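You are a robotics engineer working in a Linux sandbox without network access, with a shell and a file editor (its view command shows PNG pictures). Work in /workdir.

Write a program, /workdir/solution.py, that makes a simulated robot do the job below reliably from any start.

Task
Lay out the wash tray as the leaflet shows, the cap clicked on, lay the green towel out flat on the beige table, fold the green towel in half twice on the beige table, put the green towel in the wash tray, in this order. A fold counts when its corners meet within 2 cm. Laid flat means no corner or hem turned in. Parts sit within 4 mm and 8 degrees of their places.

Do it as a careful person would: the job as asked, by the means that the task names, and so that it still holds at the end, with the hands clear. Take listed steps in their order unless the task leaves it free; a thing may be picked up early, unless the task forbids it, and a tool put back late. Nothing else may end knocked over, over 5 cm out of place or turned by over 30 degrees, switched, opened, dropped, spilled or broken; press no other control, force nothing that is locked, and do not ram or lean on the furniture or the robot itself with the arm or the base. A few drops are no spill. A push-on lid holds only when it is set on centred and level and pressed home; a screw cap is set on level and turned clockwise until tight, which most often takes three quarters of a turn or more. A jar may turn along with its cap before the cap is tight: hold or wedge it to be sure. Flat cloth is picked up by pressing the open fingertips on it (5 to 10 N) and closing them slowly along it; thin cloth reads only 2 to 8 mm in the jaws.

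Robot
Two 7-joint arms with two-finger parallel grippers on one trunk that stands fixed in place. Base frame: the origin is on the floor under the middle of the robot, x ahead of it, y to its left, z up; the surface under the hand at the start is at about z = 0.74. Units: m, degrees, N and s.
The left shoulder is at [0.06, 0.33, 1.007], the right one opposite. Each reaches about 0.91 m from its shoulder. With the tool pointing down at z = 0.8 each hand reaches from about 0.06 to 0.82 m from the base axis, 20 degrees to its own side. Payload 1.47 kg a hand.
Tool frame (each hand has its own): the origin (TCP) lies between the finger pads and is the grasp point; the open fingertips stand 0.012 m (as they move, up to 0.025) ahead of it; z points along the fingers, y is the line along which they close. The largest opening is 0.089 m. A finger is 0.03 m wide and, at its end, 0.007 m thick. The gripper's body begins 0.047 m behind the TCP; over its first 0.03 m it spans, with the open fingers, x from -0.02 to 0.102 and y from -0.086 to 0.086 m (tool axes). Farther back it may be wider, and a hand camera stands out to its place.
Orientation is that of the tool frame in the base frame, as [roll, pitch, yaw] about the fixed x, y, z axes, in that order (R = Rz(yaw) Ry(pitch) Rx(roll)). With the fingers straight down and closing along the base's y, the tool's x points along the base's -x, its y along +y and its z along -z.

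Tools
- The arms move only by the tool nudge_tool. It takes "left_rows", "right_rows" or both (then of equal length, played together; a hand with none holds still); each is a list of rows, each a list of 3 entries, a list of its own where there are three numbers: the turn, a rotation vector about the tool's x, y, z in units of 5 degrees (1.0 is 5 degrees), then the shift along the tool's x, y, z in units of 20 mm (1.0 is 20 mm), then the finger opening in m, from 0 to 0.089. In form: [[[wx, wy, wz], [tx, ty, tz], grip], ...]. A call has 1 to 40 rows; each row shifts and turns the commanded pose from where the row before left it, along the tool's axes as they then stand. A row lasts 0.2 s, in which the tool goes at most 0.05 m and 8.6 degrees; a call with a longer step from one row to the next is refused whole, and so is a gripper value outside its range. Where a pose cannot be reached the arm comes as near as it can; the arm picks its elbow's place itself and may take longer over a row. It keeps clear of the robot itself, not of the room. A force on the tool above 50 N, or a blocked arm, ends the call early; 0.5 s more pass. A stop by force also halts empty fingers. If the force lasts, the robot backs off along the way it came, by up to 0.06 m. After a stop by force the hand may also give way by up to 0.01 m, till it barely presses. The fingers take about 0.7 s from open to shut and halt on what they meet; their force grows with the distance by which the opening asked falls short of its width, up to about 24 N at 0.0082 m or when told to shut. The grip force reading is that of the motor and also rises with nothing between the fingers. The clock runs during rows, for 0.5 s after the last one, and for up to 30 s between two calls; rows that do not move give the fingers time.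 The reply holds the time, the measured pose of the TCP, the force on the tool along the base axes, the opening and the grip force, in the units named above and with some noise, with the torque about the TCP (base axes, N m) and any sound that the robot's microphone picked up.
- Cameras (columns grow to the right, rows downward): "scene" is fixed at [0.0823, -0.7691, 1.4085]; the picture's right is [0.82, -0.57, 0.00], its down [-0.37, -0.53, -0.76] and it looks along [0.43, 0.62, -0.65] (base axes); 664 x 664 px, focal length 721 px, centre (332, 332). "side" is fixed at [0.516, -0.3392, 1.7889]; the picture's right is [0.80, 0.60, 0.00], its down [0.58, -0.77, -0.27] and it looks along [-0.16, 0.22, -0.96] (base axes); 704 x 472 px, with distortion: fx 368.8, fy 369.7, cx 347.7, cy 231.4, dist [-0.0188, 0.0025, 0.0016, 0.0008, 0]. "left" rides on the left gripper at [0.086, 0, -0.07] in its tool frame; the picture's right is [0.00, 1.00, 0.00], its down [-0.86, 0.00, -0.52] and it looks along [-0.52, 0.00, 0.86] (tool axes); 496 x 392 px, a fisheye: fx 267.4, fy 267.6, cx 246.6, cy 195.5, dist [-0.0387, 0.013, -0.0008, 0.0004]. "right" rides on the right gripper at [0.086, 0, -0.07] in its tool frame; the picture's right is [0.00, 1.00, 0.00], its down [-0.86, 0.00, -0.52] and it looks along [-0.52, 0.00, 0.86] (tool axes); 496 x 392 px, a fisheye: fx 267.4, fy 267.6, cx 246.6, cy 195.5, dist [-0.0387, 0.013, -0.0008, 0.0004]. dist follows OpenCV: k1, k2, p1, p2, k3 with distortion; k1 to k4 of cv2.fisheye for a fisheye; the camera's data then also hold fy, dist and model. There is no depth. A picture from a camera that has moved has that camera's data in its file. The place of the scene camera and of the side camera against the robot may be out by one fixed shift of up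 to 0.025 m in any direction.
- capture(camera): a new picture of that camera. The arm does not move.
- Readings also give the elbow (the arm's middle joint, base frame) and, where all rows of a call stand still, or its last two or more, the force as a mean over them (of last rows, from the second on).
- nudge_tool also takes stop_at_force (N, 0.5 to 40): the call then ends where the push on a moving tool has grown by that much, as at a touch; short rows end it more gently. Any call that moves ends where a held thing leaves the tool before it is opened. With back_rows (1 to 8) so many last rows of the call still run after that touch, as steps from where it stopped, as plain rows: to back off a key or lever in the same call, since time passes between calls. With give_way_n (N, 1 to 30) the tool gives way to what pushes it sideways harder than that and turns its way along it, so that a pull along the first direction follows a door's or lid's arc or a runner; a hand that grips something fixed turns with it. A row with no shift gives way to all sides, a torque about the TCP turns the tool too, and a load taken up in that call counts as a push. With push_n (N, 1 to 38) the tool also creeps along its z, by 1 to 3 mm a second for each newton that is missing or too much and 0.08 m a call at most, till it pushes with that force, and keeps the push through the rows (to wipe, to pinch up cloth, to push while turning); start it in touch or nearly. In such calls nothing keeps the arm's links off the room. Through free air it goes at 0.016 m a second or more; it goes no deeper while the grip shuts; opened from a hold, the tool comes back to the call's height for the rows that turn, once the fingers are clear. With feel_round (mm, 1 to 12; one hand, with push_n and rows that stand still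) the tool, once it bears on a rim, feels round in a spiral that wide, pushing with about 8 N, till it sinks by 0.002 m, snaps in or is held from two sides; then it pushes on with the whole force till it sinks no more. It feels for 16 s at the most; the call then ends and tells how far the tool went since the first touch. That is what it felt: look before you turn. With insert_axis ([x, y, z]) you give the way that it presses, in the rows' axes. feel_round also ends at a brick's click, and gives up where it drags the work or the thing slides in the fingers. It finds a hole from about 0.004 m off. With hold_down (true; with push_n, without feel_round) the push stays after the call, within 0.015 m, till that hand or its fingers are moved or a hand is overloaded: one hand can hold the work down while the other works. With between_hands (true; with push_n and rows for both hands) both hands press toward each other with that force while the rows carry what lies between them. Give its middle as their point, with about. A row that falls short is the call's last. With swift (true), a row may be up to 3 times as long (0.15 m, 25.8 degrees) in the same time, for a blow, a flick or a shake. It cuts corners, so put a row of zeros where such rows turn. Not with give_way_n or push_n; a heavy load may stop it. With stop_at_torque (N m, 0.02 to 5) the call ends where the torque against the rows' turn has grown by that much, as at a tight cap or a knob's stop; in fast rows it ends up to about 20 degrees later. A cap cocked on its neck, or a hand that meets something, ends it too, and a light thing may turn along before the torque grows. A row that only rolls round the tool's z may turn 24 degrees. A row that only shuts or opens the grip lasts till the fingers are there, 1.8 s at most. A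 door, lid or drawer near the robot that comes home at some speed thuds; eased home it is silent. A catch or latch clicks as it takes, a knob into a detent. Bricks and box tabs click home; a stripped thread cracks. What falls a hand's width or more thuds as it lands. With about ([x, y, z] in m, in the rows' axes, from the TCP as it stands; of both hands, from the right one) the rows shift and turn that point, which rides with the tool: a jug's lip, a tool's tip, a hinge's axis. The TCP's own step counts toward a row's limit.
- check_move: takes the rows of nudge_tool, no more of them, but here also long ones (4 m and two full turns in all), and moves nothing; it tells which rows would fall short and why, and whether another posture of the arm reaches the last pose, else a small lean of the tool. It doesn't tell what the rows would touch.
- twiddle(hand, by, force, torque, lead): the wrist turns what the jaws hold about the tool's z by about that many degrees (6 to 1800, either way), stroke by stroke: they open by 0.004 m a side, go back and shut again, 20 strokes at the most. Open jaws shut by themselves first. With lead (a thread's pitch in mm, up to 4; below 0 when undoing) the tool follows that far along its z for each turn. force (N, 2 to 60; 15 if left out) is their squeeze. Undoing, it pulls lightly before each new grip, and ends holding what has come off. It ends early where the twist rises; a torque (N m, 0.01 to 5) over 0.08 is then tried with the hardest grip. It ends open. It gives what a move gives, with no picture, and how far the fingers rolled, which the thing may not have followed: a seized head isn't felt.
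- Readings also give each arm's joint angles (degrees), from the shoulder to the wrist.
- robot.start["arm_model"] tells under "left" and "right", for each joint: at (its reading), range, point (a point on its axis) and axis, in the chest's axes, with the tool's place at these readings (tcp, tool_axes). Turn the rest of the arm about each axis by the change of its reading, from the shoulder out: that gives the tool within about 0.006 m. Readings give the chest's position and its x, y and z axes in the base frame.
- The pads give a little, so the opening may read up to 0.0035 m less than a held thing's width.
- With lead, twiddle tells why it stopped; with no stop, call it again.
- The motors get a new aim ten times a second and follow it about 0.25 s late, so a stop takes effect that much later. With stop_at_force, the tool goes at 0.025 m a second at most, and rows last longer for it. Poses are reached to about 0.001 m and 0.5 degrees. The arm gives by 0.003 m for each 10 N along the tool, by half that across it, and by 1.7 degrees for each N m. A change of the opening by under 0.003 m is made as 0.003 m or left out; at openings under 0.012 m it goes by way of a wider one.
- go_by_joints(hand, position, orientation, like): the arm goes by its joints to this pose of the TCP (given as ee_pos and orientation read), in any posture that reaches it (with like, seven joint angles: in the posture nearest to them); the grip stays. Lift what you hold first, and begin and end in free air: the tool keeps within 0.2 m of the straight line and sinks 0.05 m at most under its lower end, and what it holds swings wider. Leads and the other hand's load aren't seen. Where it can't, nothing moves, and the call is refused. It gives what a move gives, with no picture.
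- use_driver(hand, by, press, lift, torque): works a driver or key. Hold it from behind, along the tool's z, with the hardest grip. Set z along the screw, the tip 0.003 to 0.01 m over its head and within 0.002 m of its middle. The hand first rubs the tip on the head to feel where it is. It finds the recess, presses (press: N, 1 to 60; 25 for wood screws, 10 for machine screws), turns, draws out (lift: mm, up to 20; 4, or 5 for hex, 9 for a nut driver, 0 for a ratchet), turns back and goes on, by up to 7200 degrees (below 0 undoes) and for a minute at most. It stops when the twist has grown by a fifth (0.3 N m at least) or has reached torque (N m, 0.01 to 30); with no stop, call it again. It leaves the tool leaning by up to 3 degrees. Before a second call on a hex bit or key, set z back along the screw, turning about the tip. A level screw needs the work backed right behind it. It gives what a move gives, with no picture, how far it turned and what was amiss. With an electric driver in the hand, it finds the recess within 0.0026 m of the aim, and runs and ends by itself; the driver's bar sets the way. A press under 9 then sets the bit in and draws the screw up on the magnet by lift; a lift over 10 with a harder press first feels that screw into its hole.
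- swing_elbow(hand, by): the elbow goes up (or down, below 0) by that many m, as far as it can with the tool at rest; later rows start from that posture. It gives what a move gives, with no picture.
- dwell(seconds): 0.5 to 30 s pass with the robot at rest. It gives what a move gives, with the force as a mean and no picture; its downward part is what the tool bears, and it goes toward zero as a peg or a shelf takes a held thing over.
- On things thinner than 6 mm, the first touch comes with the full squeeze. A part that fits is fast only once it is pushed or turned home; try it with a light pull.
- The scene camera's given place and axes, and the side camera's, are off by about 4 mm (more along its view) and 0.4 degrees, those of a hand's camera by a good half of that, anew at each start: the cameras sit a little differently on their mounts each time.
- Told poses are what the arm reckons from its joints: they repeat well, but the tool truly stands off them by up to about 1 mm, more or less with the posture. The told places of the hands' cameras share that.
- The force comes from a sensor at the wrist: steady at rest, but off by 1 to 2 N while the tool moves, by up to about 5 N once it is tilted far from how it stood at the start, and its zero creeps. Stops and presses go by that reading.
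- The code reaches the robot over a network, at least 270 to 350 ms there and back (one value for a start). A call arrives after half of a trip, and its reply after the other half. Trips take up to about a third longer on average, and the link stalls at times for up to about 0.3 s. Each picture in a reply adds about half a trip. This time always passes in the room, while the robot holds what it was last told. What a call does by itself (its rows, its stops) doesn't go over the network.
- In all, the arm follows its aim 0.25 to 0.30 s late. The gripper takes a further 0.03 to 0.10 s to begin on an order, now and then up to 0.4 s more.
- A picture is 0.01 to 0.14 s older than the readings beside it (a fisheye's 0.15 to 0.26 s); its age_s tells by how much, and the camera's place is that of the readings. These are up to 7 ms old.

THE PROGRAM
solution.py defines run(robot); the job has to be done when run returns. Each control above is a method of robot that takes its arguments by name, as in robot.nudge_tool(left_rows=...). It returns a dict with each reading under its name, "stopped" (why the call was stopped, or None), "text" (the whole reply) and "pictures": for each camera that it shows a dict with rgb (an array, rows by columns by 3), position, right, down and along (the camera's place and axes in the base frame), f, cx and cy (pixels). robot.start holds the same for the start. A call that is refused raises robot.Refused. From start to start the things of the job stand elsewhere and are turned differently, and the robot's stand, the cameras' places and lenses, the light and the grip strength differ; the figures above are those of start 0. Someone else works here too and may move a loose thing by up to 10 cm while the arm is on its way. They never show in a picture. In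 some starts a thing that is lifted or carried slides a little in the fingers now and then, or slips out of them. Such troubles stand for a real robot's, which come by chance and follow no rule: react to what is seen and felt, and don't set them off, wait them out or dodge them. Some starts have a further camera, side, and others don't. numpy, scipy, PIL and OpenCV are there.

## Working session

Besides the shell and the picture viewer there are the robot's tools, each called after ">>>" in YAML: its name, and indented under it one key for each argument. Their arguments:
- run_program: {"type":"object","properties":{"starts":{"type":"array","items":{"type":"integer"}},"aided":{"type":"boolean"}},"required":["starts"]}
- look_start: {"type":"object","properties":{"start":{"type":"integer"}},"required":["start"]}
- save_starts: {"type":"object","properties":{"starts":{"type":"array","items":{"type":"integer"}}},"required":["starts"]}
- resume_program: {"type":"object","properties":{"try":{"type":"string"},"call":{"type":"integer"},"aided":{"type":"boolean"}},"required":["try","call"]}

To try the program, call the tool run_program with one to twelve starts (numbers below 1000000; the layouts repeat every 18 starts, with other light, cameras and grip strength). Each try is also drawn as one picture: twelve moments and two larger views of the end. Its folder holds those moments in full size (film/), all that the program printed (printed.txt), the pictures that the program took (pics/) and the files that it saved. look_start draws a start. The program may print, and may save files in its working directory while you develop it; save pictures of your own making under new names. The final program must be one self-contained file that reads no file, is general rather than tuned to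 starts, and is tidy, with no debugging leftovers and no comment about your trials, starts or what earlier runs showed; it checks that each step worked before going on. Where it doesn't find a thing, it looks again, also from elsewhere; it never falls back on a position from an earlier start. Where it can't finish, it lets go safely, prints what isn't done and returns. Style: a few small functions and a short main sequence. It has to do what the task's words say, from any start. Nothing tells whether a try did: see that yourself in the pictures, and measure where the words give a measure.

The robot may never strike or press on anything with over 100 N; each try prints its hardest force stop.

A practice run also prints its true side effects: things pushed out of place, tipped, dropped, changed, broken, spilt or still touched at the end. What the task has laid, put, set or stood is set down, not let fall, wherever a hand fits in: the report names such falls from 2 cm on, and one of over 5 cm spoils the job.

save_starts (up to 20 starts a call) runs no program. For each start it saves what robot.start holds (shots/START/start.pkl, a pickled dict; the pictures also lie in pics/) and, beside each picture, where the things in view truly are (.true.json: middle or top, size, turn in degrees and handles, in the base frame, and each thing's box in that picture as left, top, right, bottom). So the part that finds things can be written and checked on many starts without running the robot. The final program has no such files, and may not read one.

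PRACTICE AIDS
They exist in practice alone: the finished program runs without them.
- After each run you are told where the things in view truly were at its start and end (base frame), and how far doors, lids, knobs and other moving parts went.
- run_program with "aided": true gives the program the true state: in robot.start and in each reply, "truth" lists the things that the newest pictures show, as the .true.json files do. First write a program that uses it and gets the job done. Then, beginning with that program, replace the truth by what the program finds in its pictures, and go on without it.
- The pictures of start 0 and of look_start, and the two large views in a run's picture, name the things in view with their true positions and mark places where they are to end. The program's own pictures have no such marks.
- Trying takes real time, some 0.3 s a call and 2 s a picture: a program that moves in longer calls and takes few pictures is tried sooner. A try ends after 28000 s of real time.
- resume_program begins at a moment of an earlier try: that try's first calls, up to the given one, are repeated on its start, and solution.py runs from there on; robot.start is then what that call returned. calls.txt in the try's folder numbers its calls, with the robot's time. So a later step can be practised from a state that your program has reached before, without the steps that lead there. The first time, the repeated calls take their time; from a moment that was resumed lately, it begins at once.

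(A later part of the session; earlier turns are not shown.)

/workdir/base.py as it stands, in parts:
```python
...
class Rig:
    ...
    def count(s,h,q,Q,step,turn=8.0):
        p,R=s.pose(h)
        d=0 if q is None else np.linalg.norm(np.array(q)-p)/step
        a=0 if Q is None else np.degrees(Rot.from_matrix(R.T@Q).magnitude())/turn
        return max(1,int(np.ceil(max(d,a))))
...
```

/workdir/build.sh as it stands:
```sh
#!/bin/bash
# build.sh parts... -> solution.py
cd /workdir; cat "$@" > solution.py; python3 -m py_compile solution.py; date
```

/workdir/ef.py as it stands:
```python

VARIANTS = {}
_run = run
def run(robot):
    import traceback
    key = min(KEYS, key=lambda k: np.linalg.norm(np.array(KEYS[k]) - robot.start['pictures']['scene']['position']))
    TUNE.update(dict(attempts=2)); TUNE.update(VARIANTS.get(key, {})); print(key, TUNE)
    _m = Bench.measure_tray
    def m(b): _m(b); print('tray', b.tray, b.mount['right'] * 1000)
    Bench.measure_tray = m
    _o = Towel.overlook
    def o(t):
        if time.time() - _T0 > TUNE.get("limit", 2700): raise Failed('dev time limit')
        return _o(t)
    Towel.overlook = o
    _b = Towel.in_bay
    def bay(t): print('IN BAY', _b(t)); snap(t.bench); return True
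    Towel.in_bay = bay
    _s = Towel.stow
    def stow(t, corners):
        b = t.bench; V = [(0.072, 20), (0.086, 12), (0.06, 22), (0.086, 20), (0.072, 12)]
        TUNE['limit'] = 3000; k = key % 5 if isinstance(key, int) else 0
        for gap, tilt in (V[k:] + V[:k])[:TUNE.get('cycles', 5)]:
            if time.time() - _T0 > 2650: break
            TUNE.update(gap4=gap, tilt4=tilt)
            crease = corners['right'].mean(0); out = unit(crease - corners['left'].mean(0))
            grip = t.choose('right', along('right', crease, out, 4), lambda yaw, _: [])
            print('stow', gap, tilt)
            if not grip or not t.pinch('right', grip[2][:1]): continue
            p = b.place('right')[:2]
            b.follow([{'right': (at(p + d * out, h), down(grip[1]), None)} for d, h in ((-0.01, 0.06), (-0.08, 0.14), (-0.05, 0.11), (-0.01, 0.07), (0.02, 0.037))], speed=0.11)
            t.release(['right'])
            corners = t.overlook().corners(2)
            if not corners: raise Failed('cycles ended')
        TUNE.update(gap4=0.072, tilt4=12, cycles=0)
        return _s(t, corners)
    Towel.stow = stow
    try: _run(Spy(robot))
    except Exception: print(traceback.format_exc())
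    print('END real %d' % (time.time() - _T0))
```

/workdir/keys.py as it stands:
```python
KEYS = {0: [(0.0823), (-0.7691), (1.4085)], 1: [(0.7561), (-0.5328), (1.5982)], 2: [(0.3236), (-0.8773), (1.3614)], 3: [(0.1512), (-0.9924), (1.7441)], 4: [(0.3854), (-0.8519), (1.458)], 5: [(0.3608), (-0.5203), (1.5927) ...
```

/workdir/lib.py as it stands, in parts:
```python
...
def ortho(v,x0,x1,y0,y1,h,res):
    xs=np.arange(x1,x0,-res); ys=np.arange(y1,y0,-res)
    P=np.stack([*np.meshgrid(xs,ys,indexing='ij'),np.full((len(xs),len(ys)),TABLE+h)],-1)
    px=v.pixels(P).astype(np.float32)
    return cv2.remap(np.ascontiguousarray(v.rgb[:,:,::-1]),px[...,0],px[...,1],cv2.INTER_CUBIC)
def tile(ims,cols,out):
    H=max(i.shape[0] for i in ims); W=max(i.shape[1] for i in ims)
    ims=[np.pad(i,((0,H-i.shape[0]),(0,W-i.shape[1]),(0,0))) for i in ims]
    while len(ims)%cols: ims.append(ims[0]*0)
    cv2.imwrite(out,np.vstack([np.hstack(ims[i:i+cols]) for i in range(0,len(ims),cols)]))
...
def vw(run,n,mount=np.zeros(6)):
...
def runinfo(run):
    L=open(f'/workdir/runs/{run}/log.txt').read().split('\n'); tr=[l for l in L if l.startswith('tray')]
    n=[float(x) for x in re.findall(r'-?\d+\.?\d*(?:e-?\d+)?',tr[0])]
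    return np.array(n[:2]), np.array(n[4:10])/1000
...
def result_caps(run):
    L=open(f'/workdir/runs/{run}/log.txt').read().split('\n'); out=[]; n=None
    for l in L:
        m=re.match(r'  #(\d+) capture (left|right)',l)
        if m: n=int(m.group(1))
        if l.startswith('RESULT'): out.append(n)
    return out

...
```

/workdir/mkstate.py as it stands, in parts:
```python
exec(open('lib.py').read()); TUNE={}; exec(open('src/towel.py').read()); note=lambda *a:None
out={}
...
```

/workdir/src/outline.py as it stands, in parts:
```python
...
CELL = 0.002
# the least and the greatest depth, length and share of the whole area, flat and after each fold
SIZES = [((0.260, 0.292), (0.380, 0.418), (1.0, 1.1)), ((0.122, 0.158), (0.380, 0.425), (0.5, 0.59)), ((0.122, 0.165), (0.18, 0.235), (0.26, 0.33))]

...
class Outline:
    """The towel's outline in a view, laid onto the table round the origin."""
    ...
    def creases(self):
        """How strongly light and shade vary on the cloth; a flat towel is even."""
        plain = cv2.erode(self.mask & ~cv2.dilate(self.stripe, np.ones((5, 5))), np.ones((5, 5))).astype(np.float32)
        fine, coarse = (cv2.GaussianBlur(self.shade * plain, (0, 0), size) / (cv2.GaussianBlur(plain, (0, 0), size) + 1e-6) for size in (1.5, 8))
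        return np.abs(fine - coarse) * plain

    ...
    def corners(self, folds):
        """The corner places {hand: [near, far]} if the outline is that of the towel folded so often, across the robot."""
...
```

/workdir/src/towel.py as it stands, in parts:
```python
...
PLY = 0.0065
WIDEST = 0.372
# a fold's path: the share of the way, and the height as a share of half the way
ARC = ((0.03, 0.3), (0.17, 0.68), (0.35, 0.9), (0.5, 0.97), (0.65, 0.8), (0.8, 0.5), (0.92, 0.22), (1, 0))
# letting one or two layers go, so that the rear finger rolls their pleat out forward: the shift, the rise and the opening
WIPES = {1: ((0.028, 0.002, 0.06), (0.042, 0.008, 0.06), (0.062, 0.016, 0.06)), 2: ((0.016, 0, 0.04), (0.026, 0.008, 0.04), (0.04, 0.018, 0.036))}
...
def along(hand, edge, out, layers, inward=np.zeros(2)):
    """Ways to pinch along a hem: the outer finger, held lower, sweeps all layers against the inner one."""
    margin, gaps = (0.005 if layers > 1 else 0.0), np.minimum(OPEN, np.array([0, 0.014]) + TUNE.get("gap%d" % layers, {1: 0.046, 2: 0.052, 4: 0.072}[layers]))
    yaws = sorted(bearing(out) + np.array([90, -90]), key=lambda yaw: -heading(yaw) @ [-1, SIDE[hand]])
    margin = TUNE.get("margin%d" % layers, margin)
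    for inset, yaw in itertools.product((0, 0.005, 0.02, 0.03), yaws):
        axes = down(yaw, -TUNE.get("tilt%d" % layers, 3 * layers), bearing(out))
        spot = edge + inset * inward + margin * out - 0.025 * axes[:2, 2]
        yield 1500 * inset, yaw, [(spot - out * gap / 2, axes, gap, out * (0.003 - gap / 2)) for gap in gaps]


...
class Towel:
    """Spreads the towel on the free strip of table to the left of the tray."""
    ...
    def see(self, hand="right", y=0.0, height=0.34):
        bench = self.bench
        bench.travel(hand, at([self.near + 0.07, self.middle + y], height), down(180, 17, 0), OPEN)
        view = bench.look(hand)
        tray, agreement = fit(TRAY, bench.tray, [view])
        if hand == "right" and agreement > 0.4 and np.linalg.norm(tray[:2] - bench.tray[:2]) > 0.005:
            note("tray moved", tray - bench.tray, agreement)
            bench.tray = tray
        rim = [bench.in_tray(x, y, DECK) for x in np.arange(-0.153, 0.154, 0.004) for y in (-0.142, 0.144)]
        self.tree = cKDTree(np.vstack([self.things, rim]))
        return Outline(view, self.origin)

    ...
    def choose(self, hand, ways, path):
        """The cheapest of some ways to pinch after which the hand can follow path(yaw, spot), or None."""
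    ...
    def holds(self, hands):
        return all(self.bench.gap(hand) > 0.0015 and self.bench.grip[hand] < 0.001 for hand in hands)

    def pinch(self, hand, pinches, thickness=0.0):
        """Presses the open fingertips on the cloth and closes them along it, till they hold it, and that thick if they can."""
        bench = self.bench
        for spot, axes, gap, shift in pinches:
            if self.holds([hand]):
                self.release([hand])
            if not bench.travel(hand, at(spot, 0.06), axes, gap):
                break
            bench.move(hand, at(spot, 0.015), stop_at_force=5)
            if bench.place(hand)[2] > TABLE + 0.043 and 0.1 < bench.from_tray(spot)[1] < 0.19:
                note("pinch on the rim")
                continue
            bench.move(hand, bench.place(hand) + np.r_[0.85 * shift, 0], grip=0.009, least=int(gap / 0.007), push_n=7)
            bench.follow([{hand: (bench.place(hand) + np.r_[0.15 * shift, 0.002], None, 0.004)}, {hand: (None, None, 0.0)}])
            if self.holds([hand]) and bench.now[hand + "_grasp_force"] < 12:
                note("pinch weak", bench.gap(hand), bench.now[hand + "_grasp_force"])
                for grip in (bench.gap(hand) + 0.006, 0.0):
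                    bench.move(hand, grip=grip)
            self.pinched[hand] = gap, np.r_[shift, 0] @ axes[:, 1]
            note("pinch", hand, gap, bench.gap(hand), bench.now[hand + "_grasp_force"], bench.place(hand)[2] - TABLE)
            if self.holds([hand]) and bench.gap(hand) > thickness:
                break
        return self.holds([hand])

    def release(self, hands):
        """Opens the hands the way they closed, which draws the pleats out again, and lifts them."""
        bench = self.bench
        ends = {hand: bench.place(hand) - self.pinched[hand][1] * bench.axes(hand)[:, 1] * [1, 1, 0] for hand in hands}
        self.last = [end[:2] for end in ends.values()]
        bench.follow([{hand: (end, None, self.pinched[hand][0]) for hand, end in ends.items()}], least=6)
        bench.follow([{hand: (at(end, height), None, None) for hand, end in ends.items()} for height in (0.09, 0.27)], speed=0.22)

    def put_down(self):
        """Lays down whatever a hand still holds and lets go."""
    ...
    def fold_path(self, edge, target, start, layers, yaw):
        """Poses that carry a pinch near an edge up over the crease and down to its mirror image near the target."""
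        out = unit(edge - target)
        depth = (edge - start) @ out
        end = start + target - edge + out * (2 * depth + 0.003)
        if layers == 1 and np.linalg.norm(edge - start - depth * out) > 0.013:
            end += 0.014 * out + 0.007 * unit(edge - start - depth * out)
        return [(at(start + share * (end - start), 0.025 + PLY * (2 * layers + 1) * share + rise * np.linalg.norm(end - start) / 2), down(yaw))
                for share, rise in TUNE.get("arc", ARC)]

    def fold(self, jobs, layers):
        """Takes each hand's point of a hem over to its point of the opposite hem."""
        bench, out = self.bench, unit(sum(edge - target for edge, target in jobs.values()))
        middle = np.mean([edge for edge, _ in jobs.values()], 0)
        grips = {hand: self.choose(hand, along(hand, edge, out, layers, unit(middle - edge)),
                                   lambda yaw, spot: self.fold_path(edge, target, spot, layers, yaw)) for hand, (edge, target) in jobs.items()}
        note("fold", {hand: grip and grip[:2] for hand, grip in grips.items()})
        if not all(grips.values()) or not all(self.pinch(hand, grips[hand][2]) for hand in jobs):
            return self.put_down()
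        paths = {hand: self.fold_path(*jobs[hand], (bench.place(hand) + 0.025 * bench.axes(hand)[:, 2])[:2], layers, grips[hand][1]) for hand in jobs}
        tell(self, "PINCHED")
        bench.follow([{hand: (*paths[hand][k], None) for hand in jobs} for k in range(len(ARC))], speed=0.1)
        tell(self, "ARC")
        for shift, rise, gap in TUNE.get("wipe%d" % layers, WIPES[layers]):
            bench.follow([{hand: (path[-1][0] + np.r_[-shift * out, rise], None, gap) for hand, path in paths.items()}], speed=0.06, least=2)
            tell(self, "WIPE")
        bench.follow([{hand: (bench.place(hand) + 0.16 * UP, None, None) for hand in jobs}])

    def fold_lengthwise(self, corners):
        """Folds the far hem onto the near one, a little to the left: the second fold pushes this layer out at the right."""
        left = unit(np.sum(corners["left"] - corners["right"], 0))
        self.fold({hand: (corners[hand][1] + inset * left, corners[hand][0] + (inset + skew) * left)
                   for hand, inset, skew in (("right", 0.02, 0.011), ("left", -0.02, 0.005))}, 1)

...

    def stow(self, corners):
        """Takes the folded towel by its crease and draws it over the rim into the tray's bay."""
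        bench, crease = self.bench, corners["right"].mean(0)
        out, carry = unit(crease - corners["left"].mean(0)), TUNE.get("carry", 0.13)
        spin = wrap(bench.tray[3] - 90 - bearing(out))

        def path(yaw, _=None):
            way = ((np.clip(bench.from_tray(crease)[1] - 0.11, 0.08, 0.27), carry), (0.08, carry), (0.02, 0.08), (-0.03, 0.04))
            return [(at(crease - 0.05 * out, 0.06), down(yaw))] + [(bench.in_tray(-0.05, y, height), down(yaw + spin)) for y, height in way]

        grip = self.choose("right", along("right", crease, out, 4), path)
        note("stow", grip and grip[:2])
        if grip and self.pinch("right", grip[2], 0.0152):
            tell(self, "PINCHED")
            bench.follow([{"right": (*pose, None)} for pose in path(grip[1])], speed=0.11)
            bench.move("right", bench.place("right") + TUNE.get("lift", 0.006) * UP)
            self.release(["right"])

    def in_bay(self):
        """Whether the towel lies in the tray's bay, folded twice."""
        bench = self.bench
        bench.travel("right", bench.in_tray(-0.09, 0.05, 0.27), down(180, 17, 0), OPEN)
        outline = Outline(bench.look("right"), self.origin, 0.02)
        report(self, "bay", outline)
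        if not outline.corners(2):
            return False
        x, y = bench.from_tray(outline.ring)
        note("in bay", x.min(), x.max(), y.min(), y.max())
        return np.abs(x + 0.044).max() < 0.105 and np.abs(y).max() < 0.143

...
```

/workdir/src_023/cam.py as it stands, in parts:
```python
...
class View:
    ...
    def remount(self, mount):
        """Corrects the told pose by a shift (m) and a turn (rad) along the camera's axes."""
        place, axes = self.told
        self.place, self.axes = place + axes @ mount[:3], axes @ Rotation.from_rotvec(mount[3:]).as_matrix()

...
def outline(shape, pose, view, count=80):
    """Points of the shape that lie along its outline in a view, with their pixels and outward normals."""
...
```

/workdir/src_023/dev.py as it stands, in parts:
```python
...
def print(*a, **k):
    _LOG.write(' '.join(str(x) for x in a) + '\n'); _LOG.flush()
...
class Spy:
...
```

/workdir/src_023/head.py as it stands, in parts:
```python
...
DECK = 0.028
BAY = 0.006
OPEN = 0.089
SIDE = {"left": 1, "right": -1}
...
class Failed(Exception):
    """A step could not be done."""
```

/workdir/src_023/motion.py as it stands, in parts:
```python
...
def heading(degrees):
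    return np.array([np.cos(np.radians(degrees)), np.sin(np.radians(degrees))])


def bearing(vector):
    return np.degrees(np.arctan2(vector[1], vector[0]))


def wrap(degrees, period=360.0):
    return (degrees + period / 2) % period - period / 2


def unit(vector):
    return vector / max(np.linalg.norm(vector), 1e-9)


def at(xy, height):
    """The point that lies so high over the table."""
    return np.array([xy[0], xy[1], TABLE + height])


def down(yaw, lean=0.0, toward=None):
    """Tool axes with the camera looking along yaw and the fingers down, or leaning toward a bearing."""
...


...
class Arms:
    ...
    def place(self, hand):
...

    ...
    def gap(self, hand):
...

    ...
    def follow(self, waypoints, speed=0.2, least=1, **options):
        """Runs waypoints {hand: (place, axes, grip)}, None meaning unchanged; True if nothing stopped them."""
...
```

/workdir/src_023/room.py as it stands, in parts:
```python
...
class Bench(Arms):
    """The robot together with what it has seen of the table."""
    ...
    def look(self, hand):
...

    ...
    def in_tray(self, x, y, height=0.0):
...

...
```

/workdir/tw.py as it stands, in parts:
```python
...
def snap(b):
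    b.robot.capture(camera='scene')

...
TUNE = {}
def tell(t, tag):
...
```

View /workdir/v/c.png

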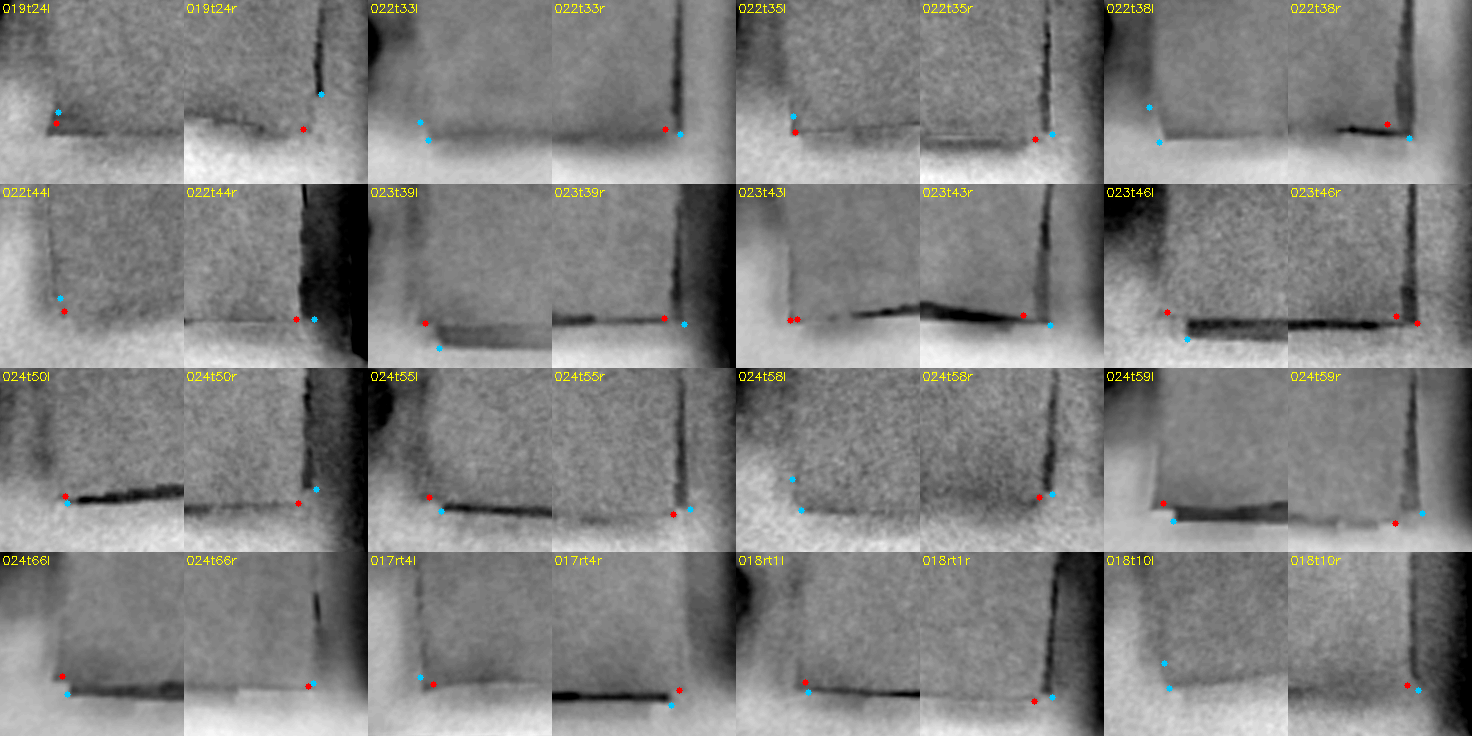

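```bash
cd /workdir; cat > t25.py <<'E'
exec(open('lib.py').read())
note=lambda *a:None
import os
for run in sorted(os.listdir('runs')):
    if run[:3]<'013': continue
    try: origin,mount=runinfo(run); ns=result_caps(run)
    except Exception as e: continue
    seen=set()
    for n in ns:
        try: v=vw(run,n)
        except Exception: continue
        if 'green towel' not in v.truth or v.hand!='right': continue
        v.remount(mount); o=Outline(v,origin)
        for f in (1,2):
            if o.tips and o.corners(f) and f not in seen:
                seen.add(f); C=np.array(v.truth['green towel']['own_corners'])[:,:2]
                e=max(np.linalg.norm(C[0]-C[1]),np.linalg.norm(C[2]-C[3])) if f==1 else max(np.linalg.norm(a-b) for a in C for b in C)
                cr=o.creases(); d=cv2.distanceTransform(o.mask,cv2.DIST_L2,5)*CELL
                print(f,run,n,'err %d'%(e*1000),['%.2f'%cr[d>k].max() for k in (0.012,0.018,0.024,0.03)])
E
python3 t25.py 2>&1 | sort -k1,1 -k5,5n | cut -c1-100
```

```text
1 017_start12 140 err 3 ['0.05', '0.05', '0.03', '0.03']
1 016_start4 160 err 5 ['0.05', '0.04', '0.03', '0.03']
1 017_start2 129 err 7 ['0.08', '0.05', '0.04', '0.04']
1 019_start23 381 err 8 ['0.05', '0.05', '0.05', '0.04']
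1 017_start4 148 err 10 ['0.04', '0.03', '0.03', '0.03']
1 022_start35 366 err 10 ['0.04', '0.04', '0.04', '0.04']
1 024_start55 341 err 10 ['0.03', '0.03', '0.03', '0.03']
1 018_start1 377 err 11 ['0.04', '0.03', '0.03', '0.03']
1 022_start44 538 err 11 ['0.06', '0.06', '0.06', '0.05']
1 024_start66 315 err 11 ['0.06', '0.03', '0.03', '0.03']
1 022_start33 353 err 12 ['0.03', '0.03', '0.03', '0.03']
1 022_start29 507 err 13 ['0.10', '0.10', '0.05', '0.05']
1 024_start50 281 err 13 ['0.06', '0.06', '0.06', '0.05']
1 016_start17 157 err 14 ['0.23', '0.23', '0.23', '0.13']
1 018_start10 303 err 15 ['0.04', '0.04', '0.04', '0.03']
1 019_start27 391 err 15 ['0.05', '0.05', '0.04', '0.04']
1 023_start39 348 err 16 ['0.08', '0.08', '0.04', '0.04']
1 023_start43 363 err 17 ['0.11', '0.09', '0.07', '0.06']
1 024_start59 314 err 17 ['0.15', '0.09', '0.04', '0.04']
1 024_start58 303 err 19 ['0.04', '0.04', '0.04', '0.04']
1 017_start17 144 err 20 ['0.05', '0.05', '0.05', '0.05']
1 023_start46 409 err 20 ['0.11', '0.08', '0.06', '0.05']
1 022_start38 360 err 21 ['0.06', '0.04', '0.04', '0.03']
1 019_start24 368 err 23 ['0.06', '0.05', '0.04', '0.03']
1 018_start13 425 err 63 ['0.07', '0.07', '0.07', '0.07']
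2 023_start43 378 err 9 ['0.06', '0.05', '0.05', '0.04']
2 022_start33 368 err 12 ['0.04', '0.04', '0.03', '0.03']
2 024_start59 329 err 12 ['0.04', '0.04', '0.04', '0.04']
2 024_start50 296 err 14 ['0.06', '0.06', '0.06', '0.06']
2 024_start55 356 err 14 ['0.05', '0.05', '0.05', '0.04']
2 017_start2 147 err 15 ['0.11', '0.07', '0.06', '0.05']
2 022_start44 553 err 15 ['0.10', '0.07', '0.05', '0.05']
2 018_start10 316 err 16 ['0.09', '0.06', '0.05', '0.04']
2 022_start35 383 err 16 ['0.06', '0.05', '0.03', '0.03']
2 017_start12 158 err 17 ['0.06', '0.06', '0.06', '0.06']
2 019_start27 404 err 17 ['0.07', '0.06', '0.04', '0.03']
2 024_start66 330 err 17 ['0.04', '0.04', '0.04', '0.04']
2 018_start1 390 err 19 ['0.05', '0.05', '0.05', '0.05']
2 024_start58 318 err 19 ['0.09', '0.06', '0.06', '0.05']
2 022_start38 375 err 20 ['0.05', '0.05', '0.05', '0.05']
2 016_start17 172 err 22 ['0.14', '0.10', '0.09', '0.09']
2 017_start4 166 err 25 ['0.15', '0.11', '0.10', '0.09']
2 023_start46 424 err 26 ['0.07', '0.06', '0.06', '0.06']
2 023_start39 363 err 28 ['0.08', '0.05', '0.05', '0.05']
2 019_start24 381 err 29 ['0.14', '0.14', '0.08', '0.08']
2 016_start4 175 err 34 ['0.13', '0.13', '0.13', '0.12']
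```

```bash
cd /workdir; grep -A12 '^fold' runs/018_start13/log.txt | grep -v '^  #' | head -8 | cut -c1-200;  awk '/^fold/{p=1} p' runs/018_start13/log.txt | grep -v '^  #\|TRUE' | head -14 | cut -c1-200; python3 - <<'E'
exec(open('lib.py').read())
note=lambda *a:None
run='018_start13'; origin,mount=runinfo(run); v=vw(run,425); v.remount(mount)
im=ortho(v,origin[0]-0.18,origin[0]+0.1,origin[1]+0.13,origin[1]+0.62,0.008,0.0006)
g=im[...,1].astype(float); m=np.median(g[200:350,200:600]); g=cv2.cvtColor(np.clip(128+(g/m-1)*400,0,255).astype(np.uint8),cv2.COLOR_GRAY2BGR)
tile([im,g],2,'v/c.png')
E
```

```text
fold {'right': (0, np.float64(-90.40225551897517)), 'left': (15.0, np.float64(89.59774448102483))}
     TRUE towel [[0.305, 0.181, 0.747], [0.575, 0.183, 0.745], [0.566, -0.208, 0.742], [0.3, -0.214, 0.743]] 0.748 0.99 
     TRUE towel [[0.305, 0.181, 0.747], [0.575, 0.182, 0.745], [0.534, -0.208, 0.742], [0.302, -0.214, 0.743]] 0.758 0.96 
     TRUE towel [[0.305, 0.181, 0.747], [0.578, 0.18, 0.746], [0.526, -0.209, 0.741], [0.302, -0.214, 0.743]] 0.759 0.96 
pinch right 0.046 0.0049 27.8 0.028900000000000037
     TRUE towel [[0.305, 0.181, 0.747], [0.578, 0.18, 0.746], [0.525, -0.209, 0.741], [0.302, -0.214, 0.743]] 0.759 0.96 
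fold {'right': (0, np.float64(-90.40225551897517)), 'left': (15.0, np.float64(89.59774448102483))}
pinch right 0.046 0.0049 27.8 0.028900000000000037
pinch left 0.046 0.0043 28.0 0.02839999999999998
   PINCHED [[-83, 573, 7], [154, 566, 3], [129, 180, 2], [-97, 179, 3]] top 19 {'l': [137, 551, 28], 'r': [130, 208, 29]}
ends [np.float64(0.06), np.float64(0.06)]
RESULT see real 2239 [[-81, 574], [-41, 570], [-71, 187], [-98, 178]] z [7, 29, 41, 3] d01,12,23,30,02,13 [45, 384, 47, 396, 388, 396] 41 0.46
   SEEN area 0.49 crease 0.16 [([-95, 180], 86, 7), ([23, 175], 80, 7), ([32, 581], 79, 8), ([-80, 584], 87, 7)]
corners 1 -1 [array([0.1122, 0.1181]), array([0.4041, 0.4064]), np.float64(0.4916876574307304)] [(87, 7), (79, 8), (86, 7), (80, 7)]
corners 0 -1 [array([0.1122, 0.1181]), array([0.4041, 0.4064]), np.float64(0.4916876574307304)] [(87, 7), (79, 8), (86, 7), (80, 7)]
RESULT see real 2242 [[-81, 574], [-41, 570], [-71, 187], [-98, 178]] z [7, 29, 41, 3] d01,12,23,30,02,13 [45, 384, 47, 396, 388, 396] 41 0.46
   SEEN area 0.49 crease 0.15 [([-97, 182], 80, 9), ([27, 169], 79, 6), ([32, 581], 77, 8), ([-80, 584], 89, 7)]
lay_by [array([-0.0971,  0.1818]), array([-0.08  ,  0.5837])] [(np.float64(2.4326242844899753), np.float64(-1.0), np.float64(87.56737571551001))]
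pinch right 0.046 0.0093 21.1 0.03249999999999997
pinch left 0.046 0.0075 18.7 0.031200000000000006
```

View /workdir/v/c.png

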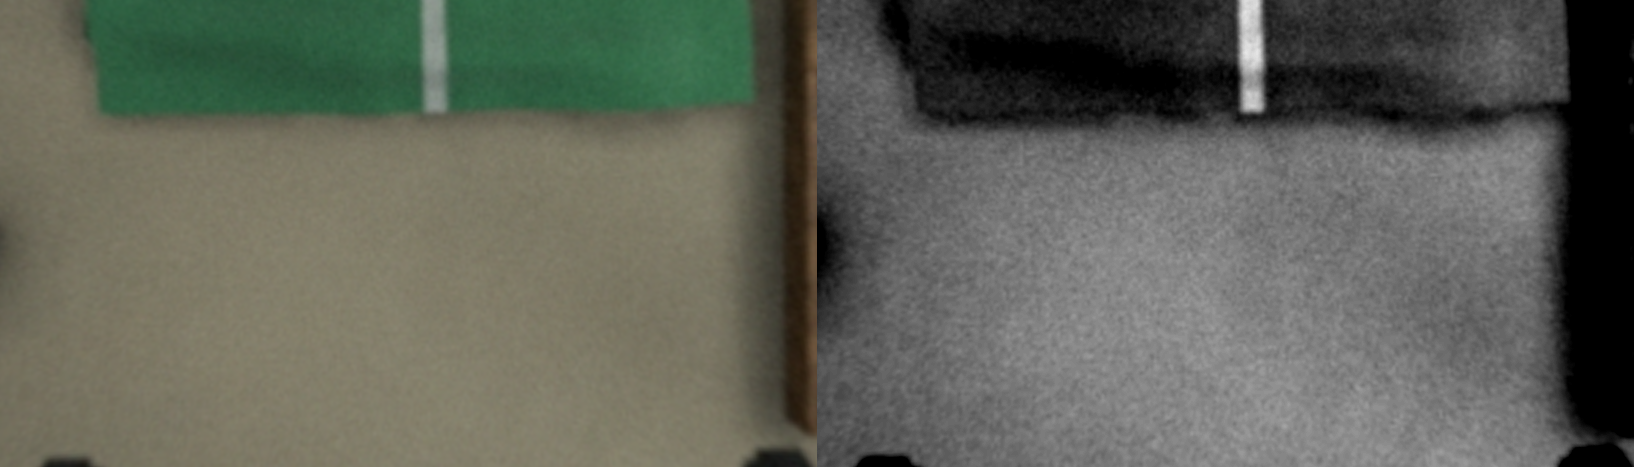

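```bash
cd /workdir; awk '/#425 /{p=1} p' runs/018_start13/log.txt | grep -v '^  #\|TRUE' | head -5 | cut -c1-200;  grep -v '^  #\|TRUE' runs/018_start13/log.txt | grep -A6 '^fold' | tail -14 | cut -c1-200
```

```text
RESULT see real 2665 [[96, 565], [33, 559], [40, 165], [43, 178]] z [3, 3, 7, 3] d01,12,23,30,02,13 [63, 394, 13, 390, 403, 381] 23 0.49
   SEEN area 0.51 crease 0.08 [([38, 163], 91, 3), ([170, 169], 85, 5), ([175, 562], 82, 7), ([30, 560], 102, 0)]
corners 0 0 [array([0.1453, 0.1317]), array([0.3973, 0.3933]), np.float64(0.5102714805485585)] [(102, 0), (82, 7), (91, 3), (85, 5)]
open_out left [0.0401 0.1661] 91.47244249827203 (np.float64(4.834512271243375), np.float64(-131.159150971095))
pinch left 0.052 0.0081 15.9 0.029900000000000038
fold {'right': (0, np.float64(-90.40225551897517)), 'left': (15.0, np.float64(89.59774448102483))}
pinch right 0.046 0.0049 27.8 0.028900000000000037
pinch left 0.046 0.0043 28.0 0.02839999999999998
   PINCHED [[-83, 573, 7], [154, 566, 3], [129, 180, 2], [-97, 179, 3]] top 19 {'l': [137, 551, 28], 'r': [130, 208, 29]}
ends [np.float64(0.06), np.float64(0.06)]
RESULT see real 2239 [[-81, 574], [-41, 570], [-71, 187], [-98, 178]] z [7, 29, 41, 3] d01,12,23,30,02,13 [45, 384, 47, 396, 388, 396] 41 0.46
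   SEEN area 0.49 crease 0.16 [([-95, 180], 86, 7), ([23, 175], 80, 7), ([32, 581], 79, 8), ([-80, 584], 87, 7)]
```

```bash
cd /workdir; cp -r src src_024; python3 - <<'E'
p='src/towel.py'; s=open(p).read()
def rep(a,b,n=1):
    global s
    assert s.count(a)>=1,a
    s=s.replace(a,b)
rep('''WIDEST = 0.372
''','''WIDEST = 0.372
# for so many layers: how wide a pinch is begun, and the least thickness of a sound one
PINCHES = {1: (0.046, 0.0036), 2: (0.052, 0.0059), 4: (0.086, 0.0135)}
''')
a=s.index("    margin, gaps = ("); b=s.index("    yaws = sorted(bearing(out)")
s=s[:a]+'''    margin, gaps = 0.005 * (layers > 1), np.minimum(PINCHES[layers][0] + np.array([0, 0.014]), OPEN)
'''+s[b:]
rep('''    margin = TUNE.get("margin%d" % layers, margin)
''','')
rep('-TUNE.get("tilt%d" % layers, 3 * layers)','-3 * layers')
rep('''    def pinch(self, hand, pinches, thickness=0.0):
        """Presses the open fingertips on the cloth and closes them along it, till they hold it, and that thick if they can."""''','''    def pinch(self, hand, pinches, thickness=0.0):
        """Presses the open fingertips on the cloth and closes them along it, till they hold it; True if at least that thick."""''')
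rep('''            if self.holds([hand]):
                self.release([hand])
            if not bench.travel''','''            if not bench.travel''')
rep('''            if self.holds([hand]) and bench.gap(hand) > thickness:
                break
        return self.holds([hand])
''','''            if self.holds([hand]):
                return bench.gap(hand) > thickness
        return False
''')
rep('''        rim = [bench.in_tray(x, y, DECK) for x in np.arange(-0.153, 0.154, 0.004) for y in (-0.142, 0.144)]
''','''        rim = [bench.in_tray(*point, DECK) for step in np.arange(-0.15, 0.151, 0.004)
               for point in ((step, -0.142), (step, 0.144), (-0.15, step), (0.062, step))]
''')
rep('''        depth = (edge - start) @ out
        end = start + target - edge + out * (2 * depth + 0.003)
        if layers == 1 and np.linalg.norm(edge - start - depth * out) > 0.013:
            end += 0.014 * out + 0.007 * unit(edge - start - depth * out)
''','''        depth = (edge - start) @ out
        aside = np.clip(edge - start - depth * out, -0.02, 0.02) * (layers == 1)
        end = start + target - edge + out * (2 * depth + 0.0045 + 0.38 * np.linalg.norm(aside)) + 0.3 * aside
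''')
rep('not all(self.pinch(hand, grips[hand][2]) for hand in jobs)','not all(self.pinch(hand, grips[hand][2], PINCHES[layers][1]) for hand in jobs)')
rep('''(("right", 0.02, 0.011), ("left", -0.02, 0.005))''','''(("right", 0.023, 0.011), ("left", -0.022, 0.005))''')
a=s.index("    def stow("); b=s.index("    def in_bay(")
s=s[:a]+'''    def stow(self, corners):
        """Lifts the folded towel by its crease and lays it into the tray's bay, its corners first."""
        bench, crease = self.bench, corners["right"].mean(0)
        out = unit(crease - corners["left"].mean(0))
        spin = wrap(bench.tray[3] - 90 - bearing(out))

        def path(yaw, _=None):
            up = [(at(crease - back * out, height), down(yaw)) for back, height in ((0.085, 0.07), (0.1, 0.14), (0.05, 0.2))]
            return up + [(bench.in_tray(-0.047, y, height), down(yaw + spin))
                         for y, height in ((0.19, 0.2), (0.14, 0.185), (0.09, 0.14), (0.03, 0.08), (-0.017, 0.045))]

        grip = self.choose("right", along("right", crease, out, 4), path)
        note("stow", grip and grip[:2])
        if grip and self.pinch("right", grip[2], PINCHES[4][1]):
            tell(self, "PINCHED")
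            bench.follow([{"right": (*pose, None)} for pose in path(grip[1])], speed=0.11)
        self.put_down()

'''+s[b:]
rep("        if not outline.corners(2):\n            return False","        if not outline.corners(3):\n            return False")
open(p,'w').write(s)
p='src/outline.py'; s=open(p).read()
rep('''# the least and the greatest depth, length and share of the whole area, flat and after each fold
SIZES = [((0.260, 0.292), (0.380, 0.418), (1.0, 1.1)), ((0.122, 0.158), (0.380, 0.425), (0.5, 0.59)), ((0.122, 0.165), (0.18, 0.235), (0.26, 0.33))]''',
'''# the least and the greatest depth, length and share of the whole area: flat, after each fold, and stowed
SIZES = [((0.260, 0.292), (0.380, 0.418), (1.0, 1.1)), ((0.122, 0.158), (0.380, 0.425), (0.5, 0.59)),
         ((0.122, 0.165), (0.185, 0.235), (0.26, 0.33)), ((0.122, 0.165), (0.165, 0.235), (0.23, 0.33))]''')
open(p,'w').write(s)

open('ef.py','w').write('''
VARIANTS = {}
_run = run
def run(robot):
    import traceback
    key = min(KEYS, key=lambda k: np.linalg.norm(np.array(KEYS[k]) - robot.start['pictures']['scene']['position']))
    TUNE.update(dict(attempts=3, cycles=3)); TUNE.update(VARIANTS.get(key, {})); print(key, TUNE)
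    _m = Bench.measure_tray
    def m(b): _m(b); print('tray', b.tray, b.mount['right'] * 1000)
    Bench.measure_tray = m
    _o = Towel.overlook
    def o(t):
        out = _o(t)
        if time.time() - _T0 > TUNE.get("limit", 3000): raise Failed('dev time limit')
        return out
    Towel.overlook = o
    def rough(o):
        places = np.array([max(o.tips, key=lambda tip: tip.place @ heading(way)).place for way in (135, 45, -135, -45)]).reshape(2, 2, 2)
        return dict(zip(SIDE, places))
    _b = Towel.in_bay
    def bay(t):
        ok = _b(t); print('IN BAY', ok); b = t.bench
        if TUNE.pop('recover', False): return False
        for k in range(TUNE['cycles']):
            if time.time() - _T0 > 2550: break
            c = rough(Outline(b.look('right'), t.origin, 0.02))
            crease = c['right'].mean(0); out = unit(crease - c['left'].mean(0))
            grip = t.choose('right', along('right', crease, out, 4), lambda yaw, _: [])
            print('stow back')
            if not grip or not t.pinch('right', grip[2]): break
            p = b.place('right')[:2]; x = t.near + 0.07 - t.origin[0]
            way = [at(p, 0.075), at(p - 0.015 * out, 0.145), at(p - 0.03 * out, 0.21)] + [b.in_tray(x, y, h) for y, h in ((0.6, 0.21), (0.595, 0.18), (0.555, 0.135), (0.495, 0.075), (0.448, 0.039))]
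            b.follow([{'right': (w, down(grip[1]), None)} for w in way], speed=0.11)
            t.release(['right'])
            t.stow(rough(_o(t))); print('IN BAY', _b(t))
        snap(b); return True
    Towel.in_bay = bay
    try: _run(Spy(robot))
    except Exception: print(traceback.format_exc())
    print('END real %d' % (time.time() - _T0))
''')
E
grep -n "def put_down" -A20 src/towel.py; cat keys.py | tr ',' '\n' | grep -c ':' ; cat t16.py | head -20
```

```text
132:    def put_down(self):
133-        """Lays down whatever a hand still holds and lets go."""
134-        bench = self.bench
135-        holding = [hand for hand in SIDE if self.holds([hand])]
136-        for hand in set(SIDE) - set(holding):
137-            if bench.grip[hand] < 0.02:
138-                bench.move(hand, grip=0.04)
139-        if len(holding) == 1:
140-            hand = holding[0]
141-            bench.park(OTHER[hand])
142-            height = bench.place(hand)[2] - TABLE
143-            goal = [self.near + 0.12, self.middle + SIDE[hand] * 0.13] if height > 0.06 else bench.place(hand)
144-            bench.follow([{hand: (at(goal, level), None, None)} for level in (height, min(height, 0.05))])
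145-        elif holding:
146-            bench.follow([{hand: (at(bench.place(hand), 0.05), None, None) for hand in holding}])
147-        if holding:
148-            self.release(holding)
149-
150-    def lift_path(self, ends, way, yaws):
151-        """Waypoints that lift both hands from their ends and square them up over where the lay begins."""
152-        middle, between = (ends["left"] + ends["right"])[:2] / 2, (ends["left"] - ends["right"])[:2]
18
exec(open('lib.py').read())
ims=[]
for run in sys.argv[1:]:
    origin,mount=runinfo(run); n=result_caps(run)[-1]; v=vw(run,n); v.remount(mount)
    im=ortho(v,origin[0]-0.17,origin[0]+0.08,origin[1]-0.16,origin[1]+0.17,0.02,0.0006); im=np.clip(im*1.5,0,255).astype(np.uint8)
    cv2.putText(im,run,(3,12),0,0.45,(0,255,255),1); ims.append(im)
tile(ims,3,'v/c.png')
```

```bash
cd /workdir; ls; ls src; cat mk.sh; wc -l src/*; cat src/ef.py
```

```text
__pycache__
base.py
bases.py
build.sh
e1.py
e2.py
e3.py
ea.py
eb.py
ec.py
ef.py
eg.py
eh.py
fake.py
final.py
fl.sh
hang.py
keys.py
lg.sh
lib.py
m.py
mk.sh
mkbases.py
mkstate.py
mkx.sh
mont.py
mv.py
o1.py
o2.py
o3.py
pics
reach.py
runs
shots
sl.sh
smoke.sh
solution.py
src
src_017
src_022
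src_023
src_024
start0
state.py
summ.py
summ2.py
t1.py
t10.py
t11.py
t12.py
t13.py
t14.py
t15.py
t16.py
t17.py
t18.py
t19.py
t2.py
t20.py
t21.py
t22.py
t23.py
t24.py
t25.py
t3.py
t4.py
t5.py
t6.py
t7.py
t8.py
tails.py
tails2.py
tl.py
tl.sh
tw.py
v
cam.py
dev.py
head.py
main.py
motion.py
outline.py
parts.py
room.py
shapes.py
towel.py
towel_old.py
#!/bin/bash
cd /workdir; ./build.sh src/{head,motion,cam,shapes,room,parts,outline,towel,main,dev}.py keys.py tw.py ${1:-ef.py}
  191 src/cam.py
   38 src/dev.py
   22 src/head.py
   11 src/main.py
  160 src/motion.py
  109 src/outline.py
  298 src/parts.py
  161 src/room.py
    8 src/shapes.py
  385 src/towel.py
  200 src/towel_old.py
 1583 totalcat: src/ef.py: No such file or directory
```

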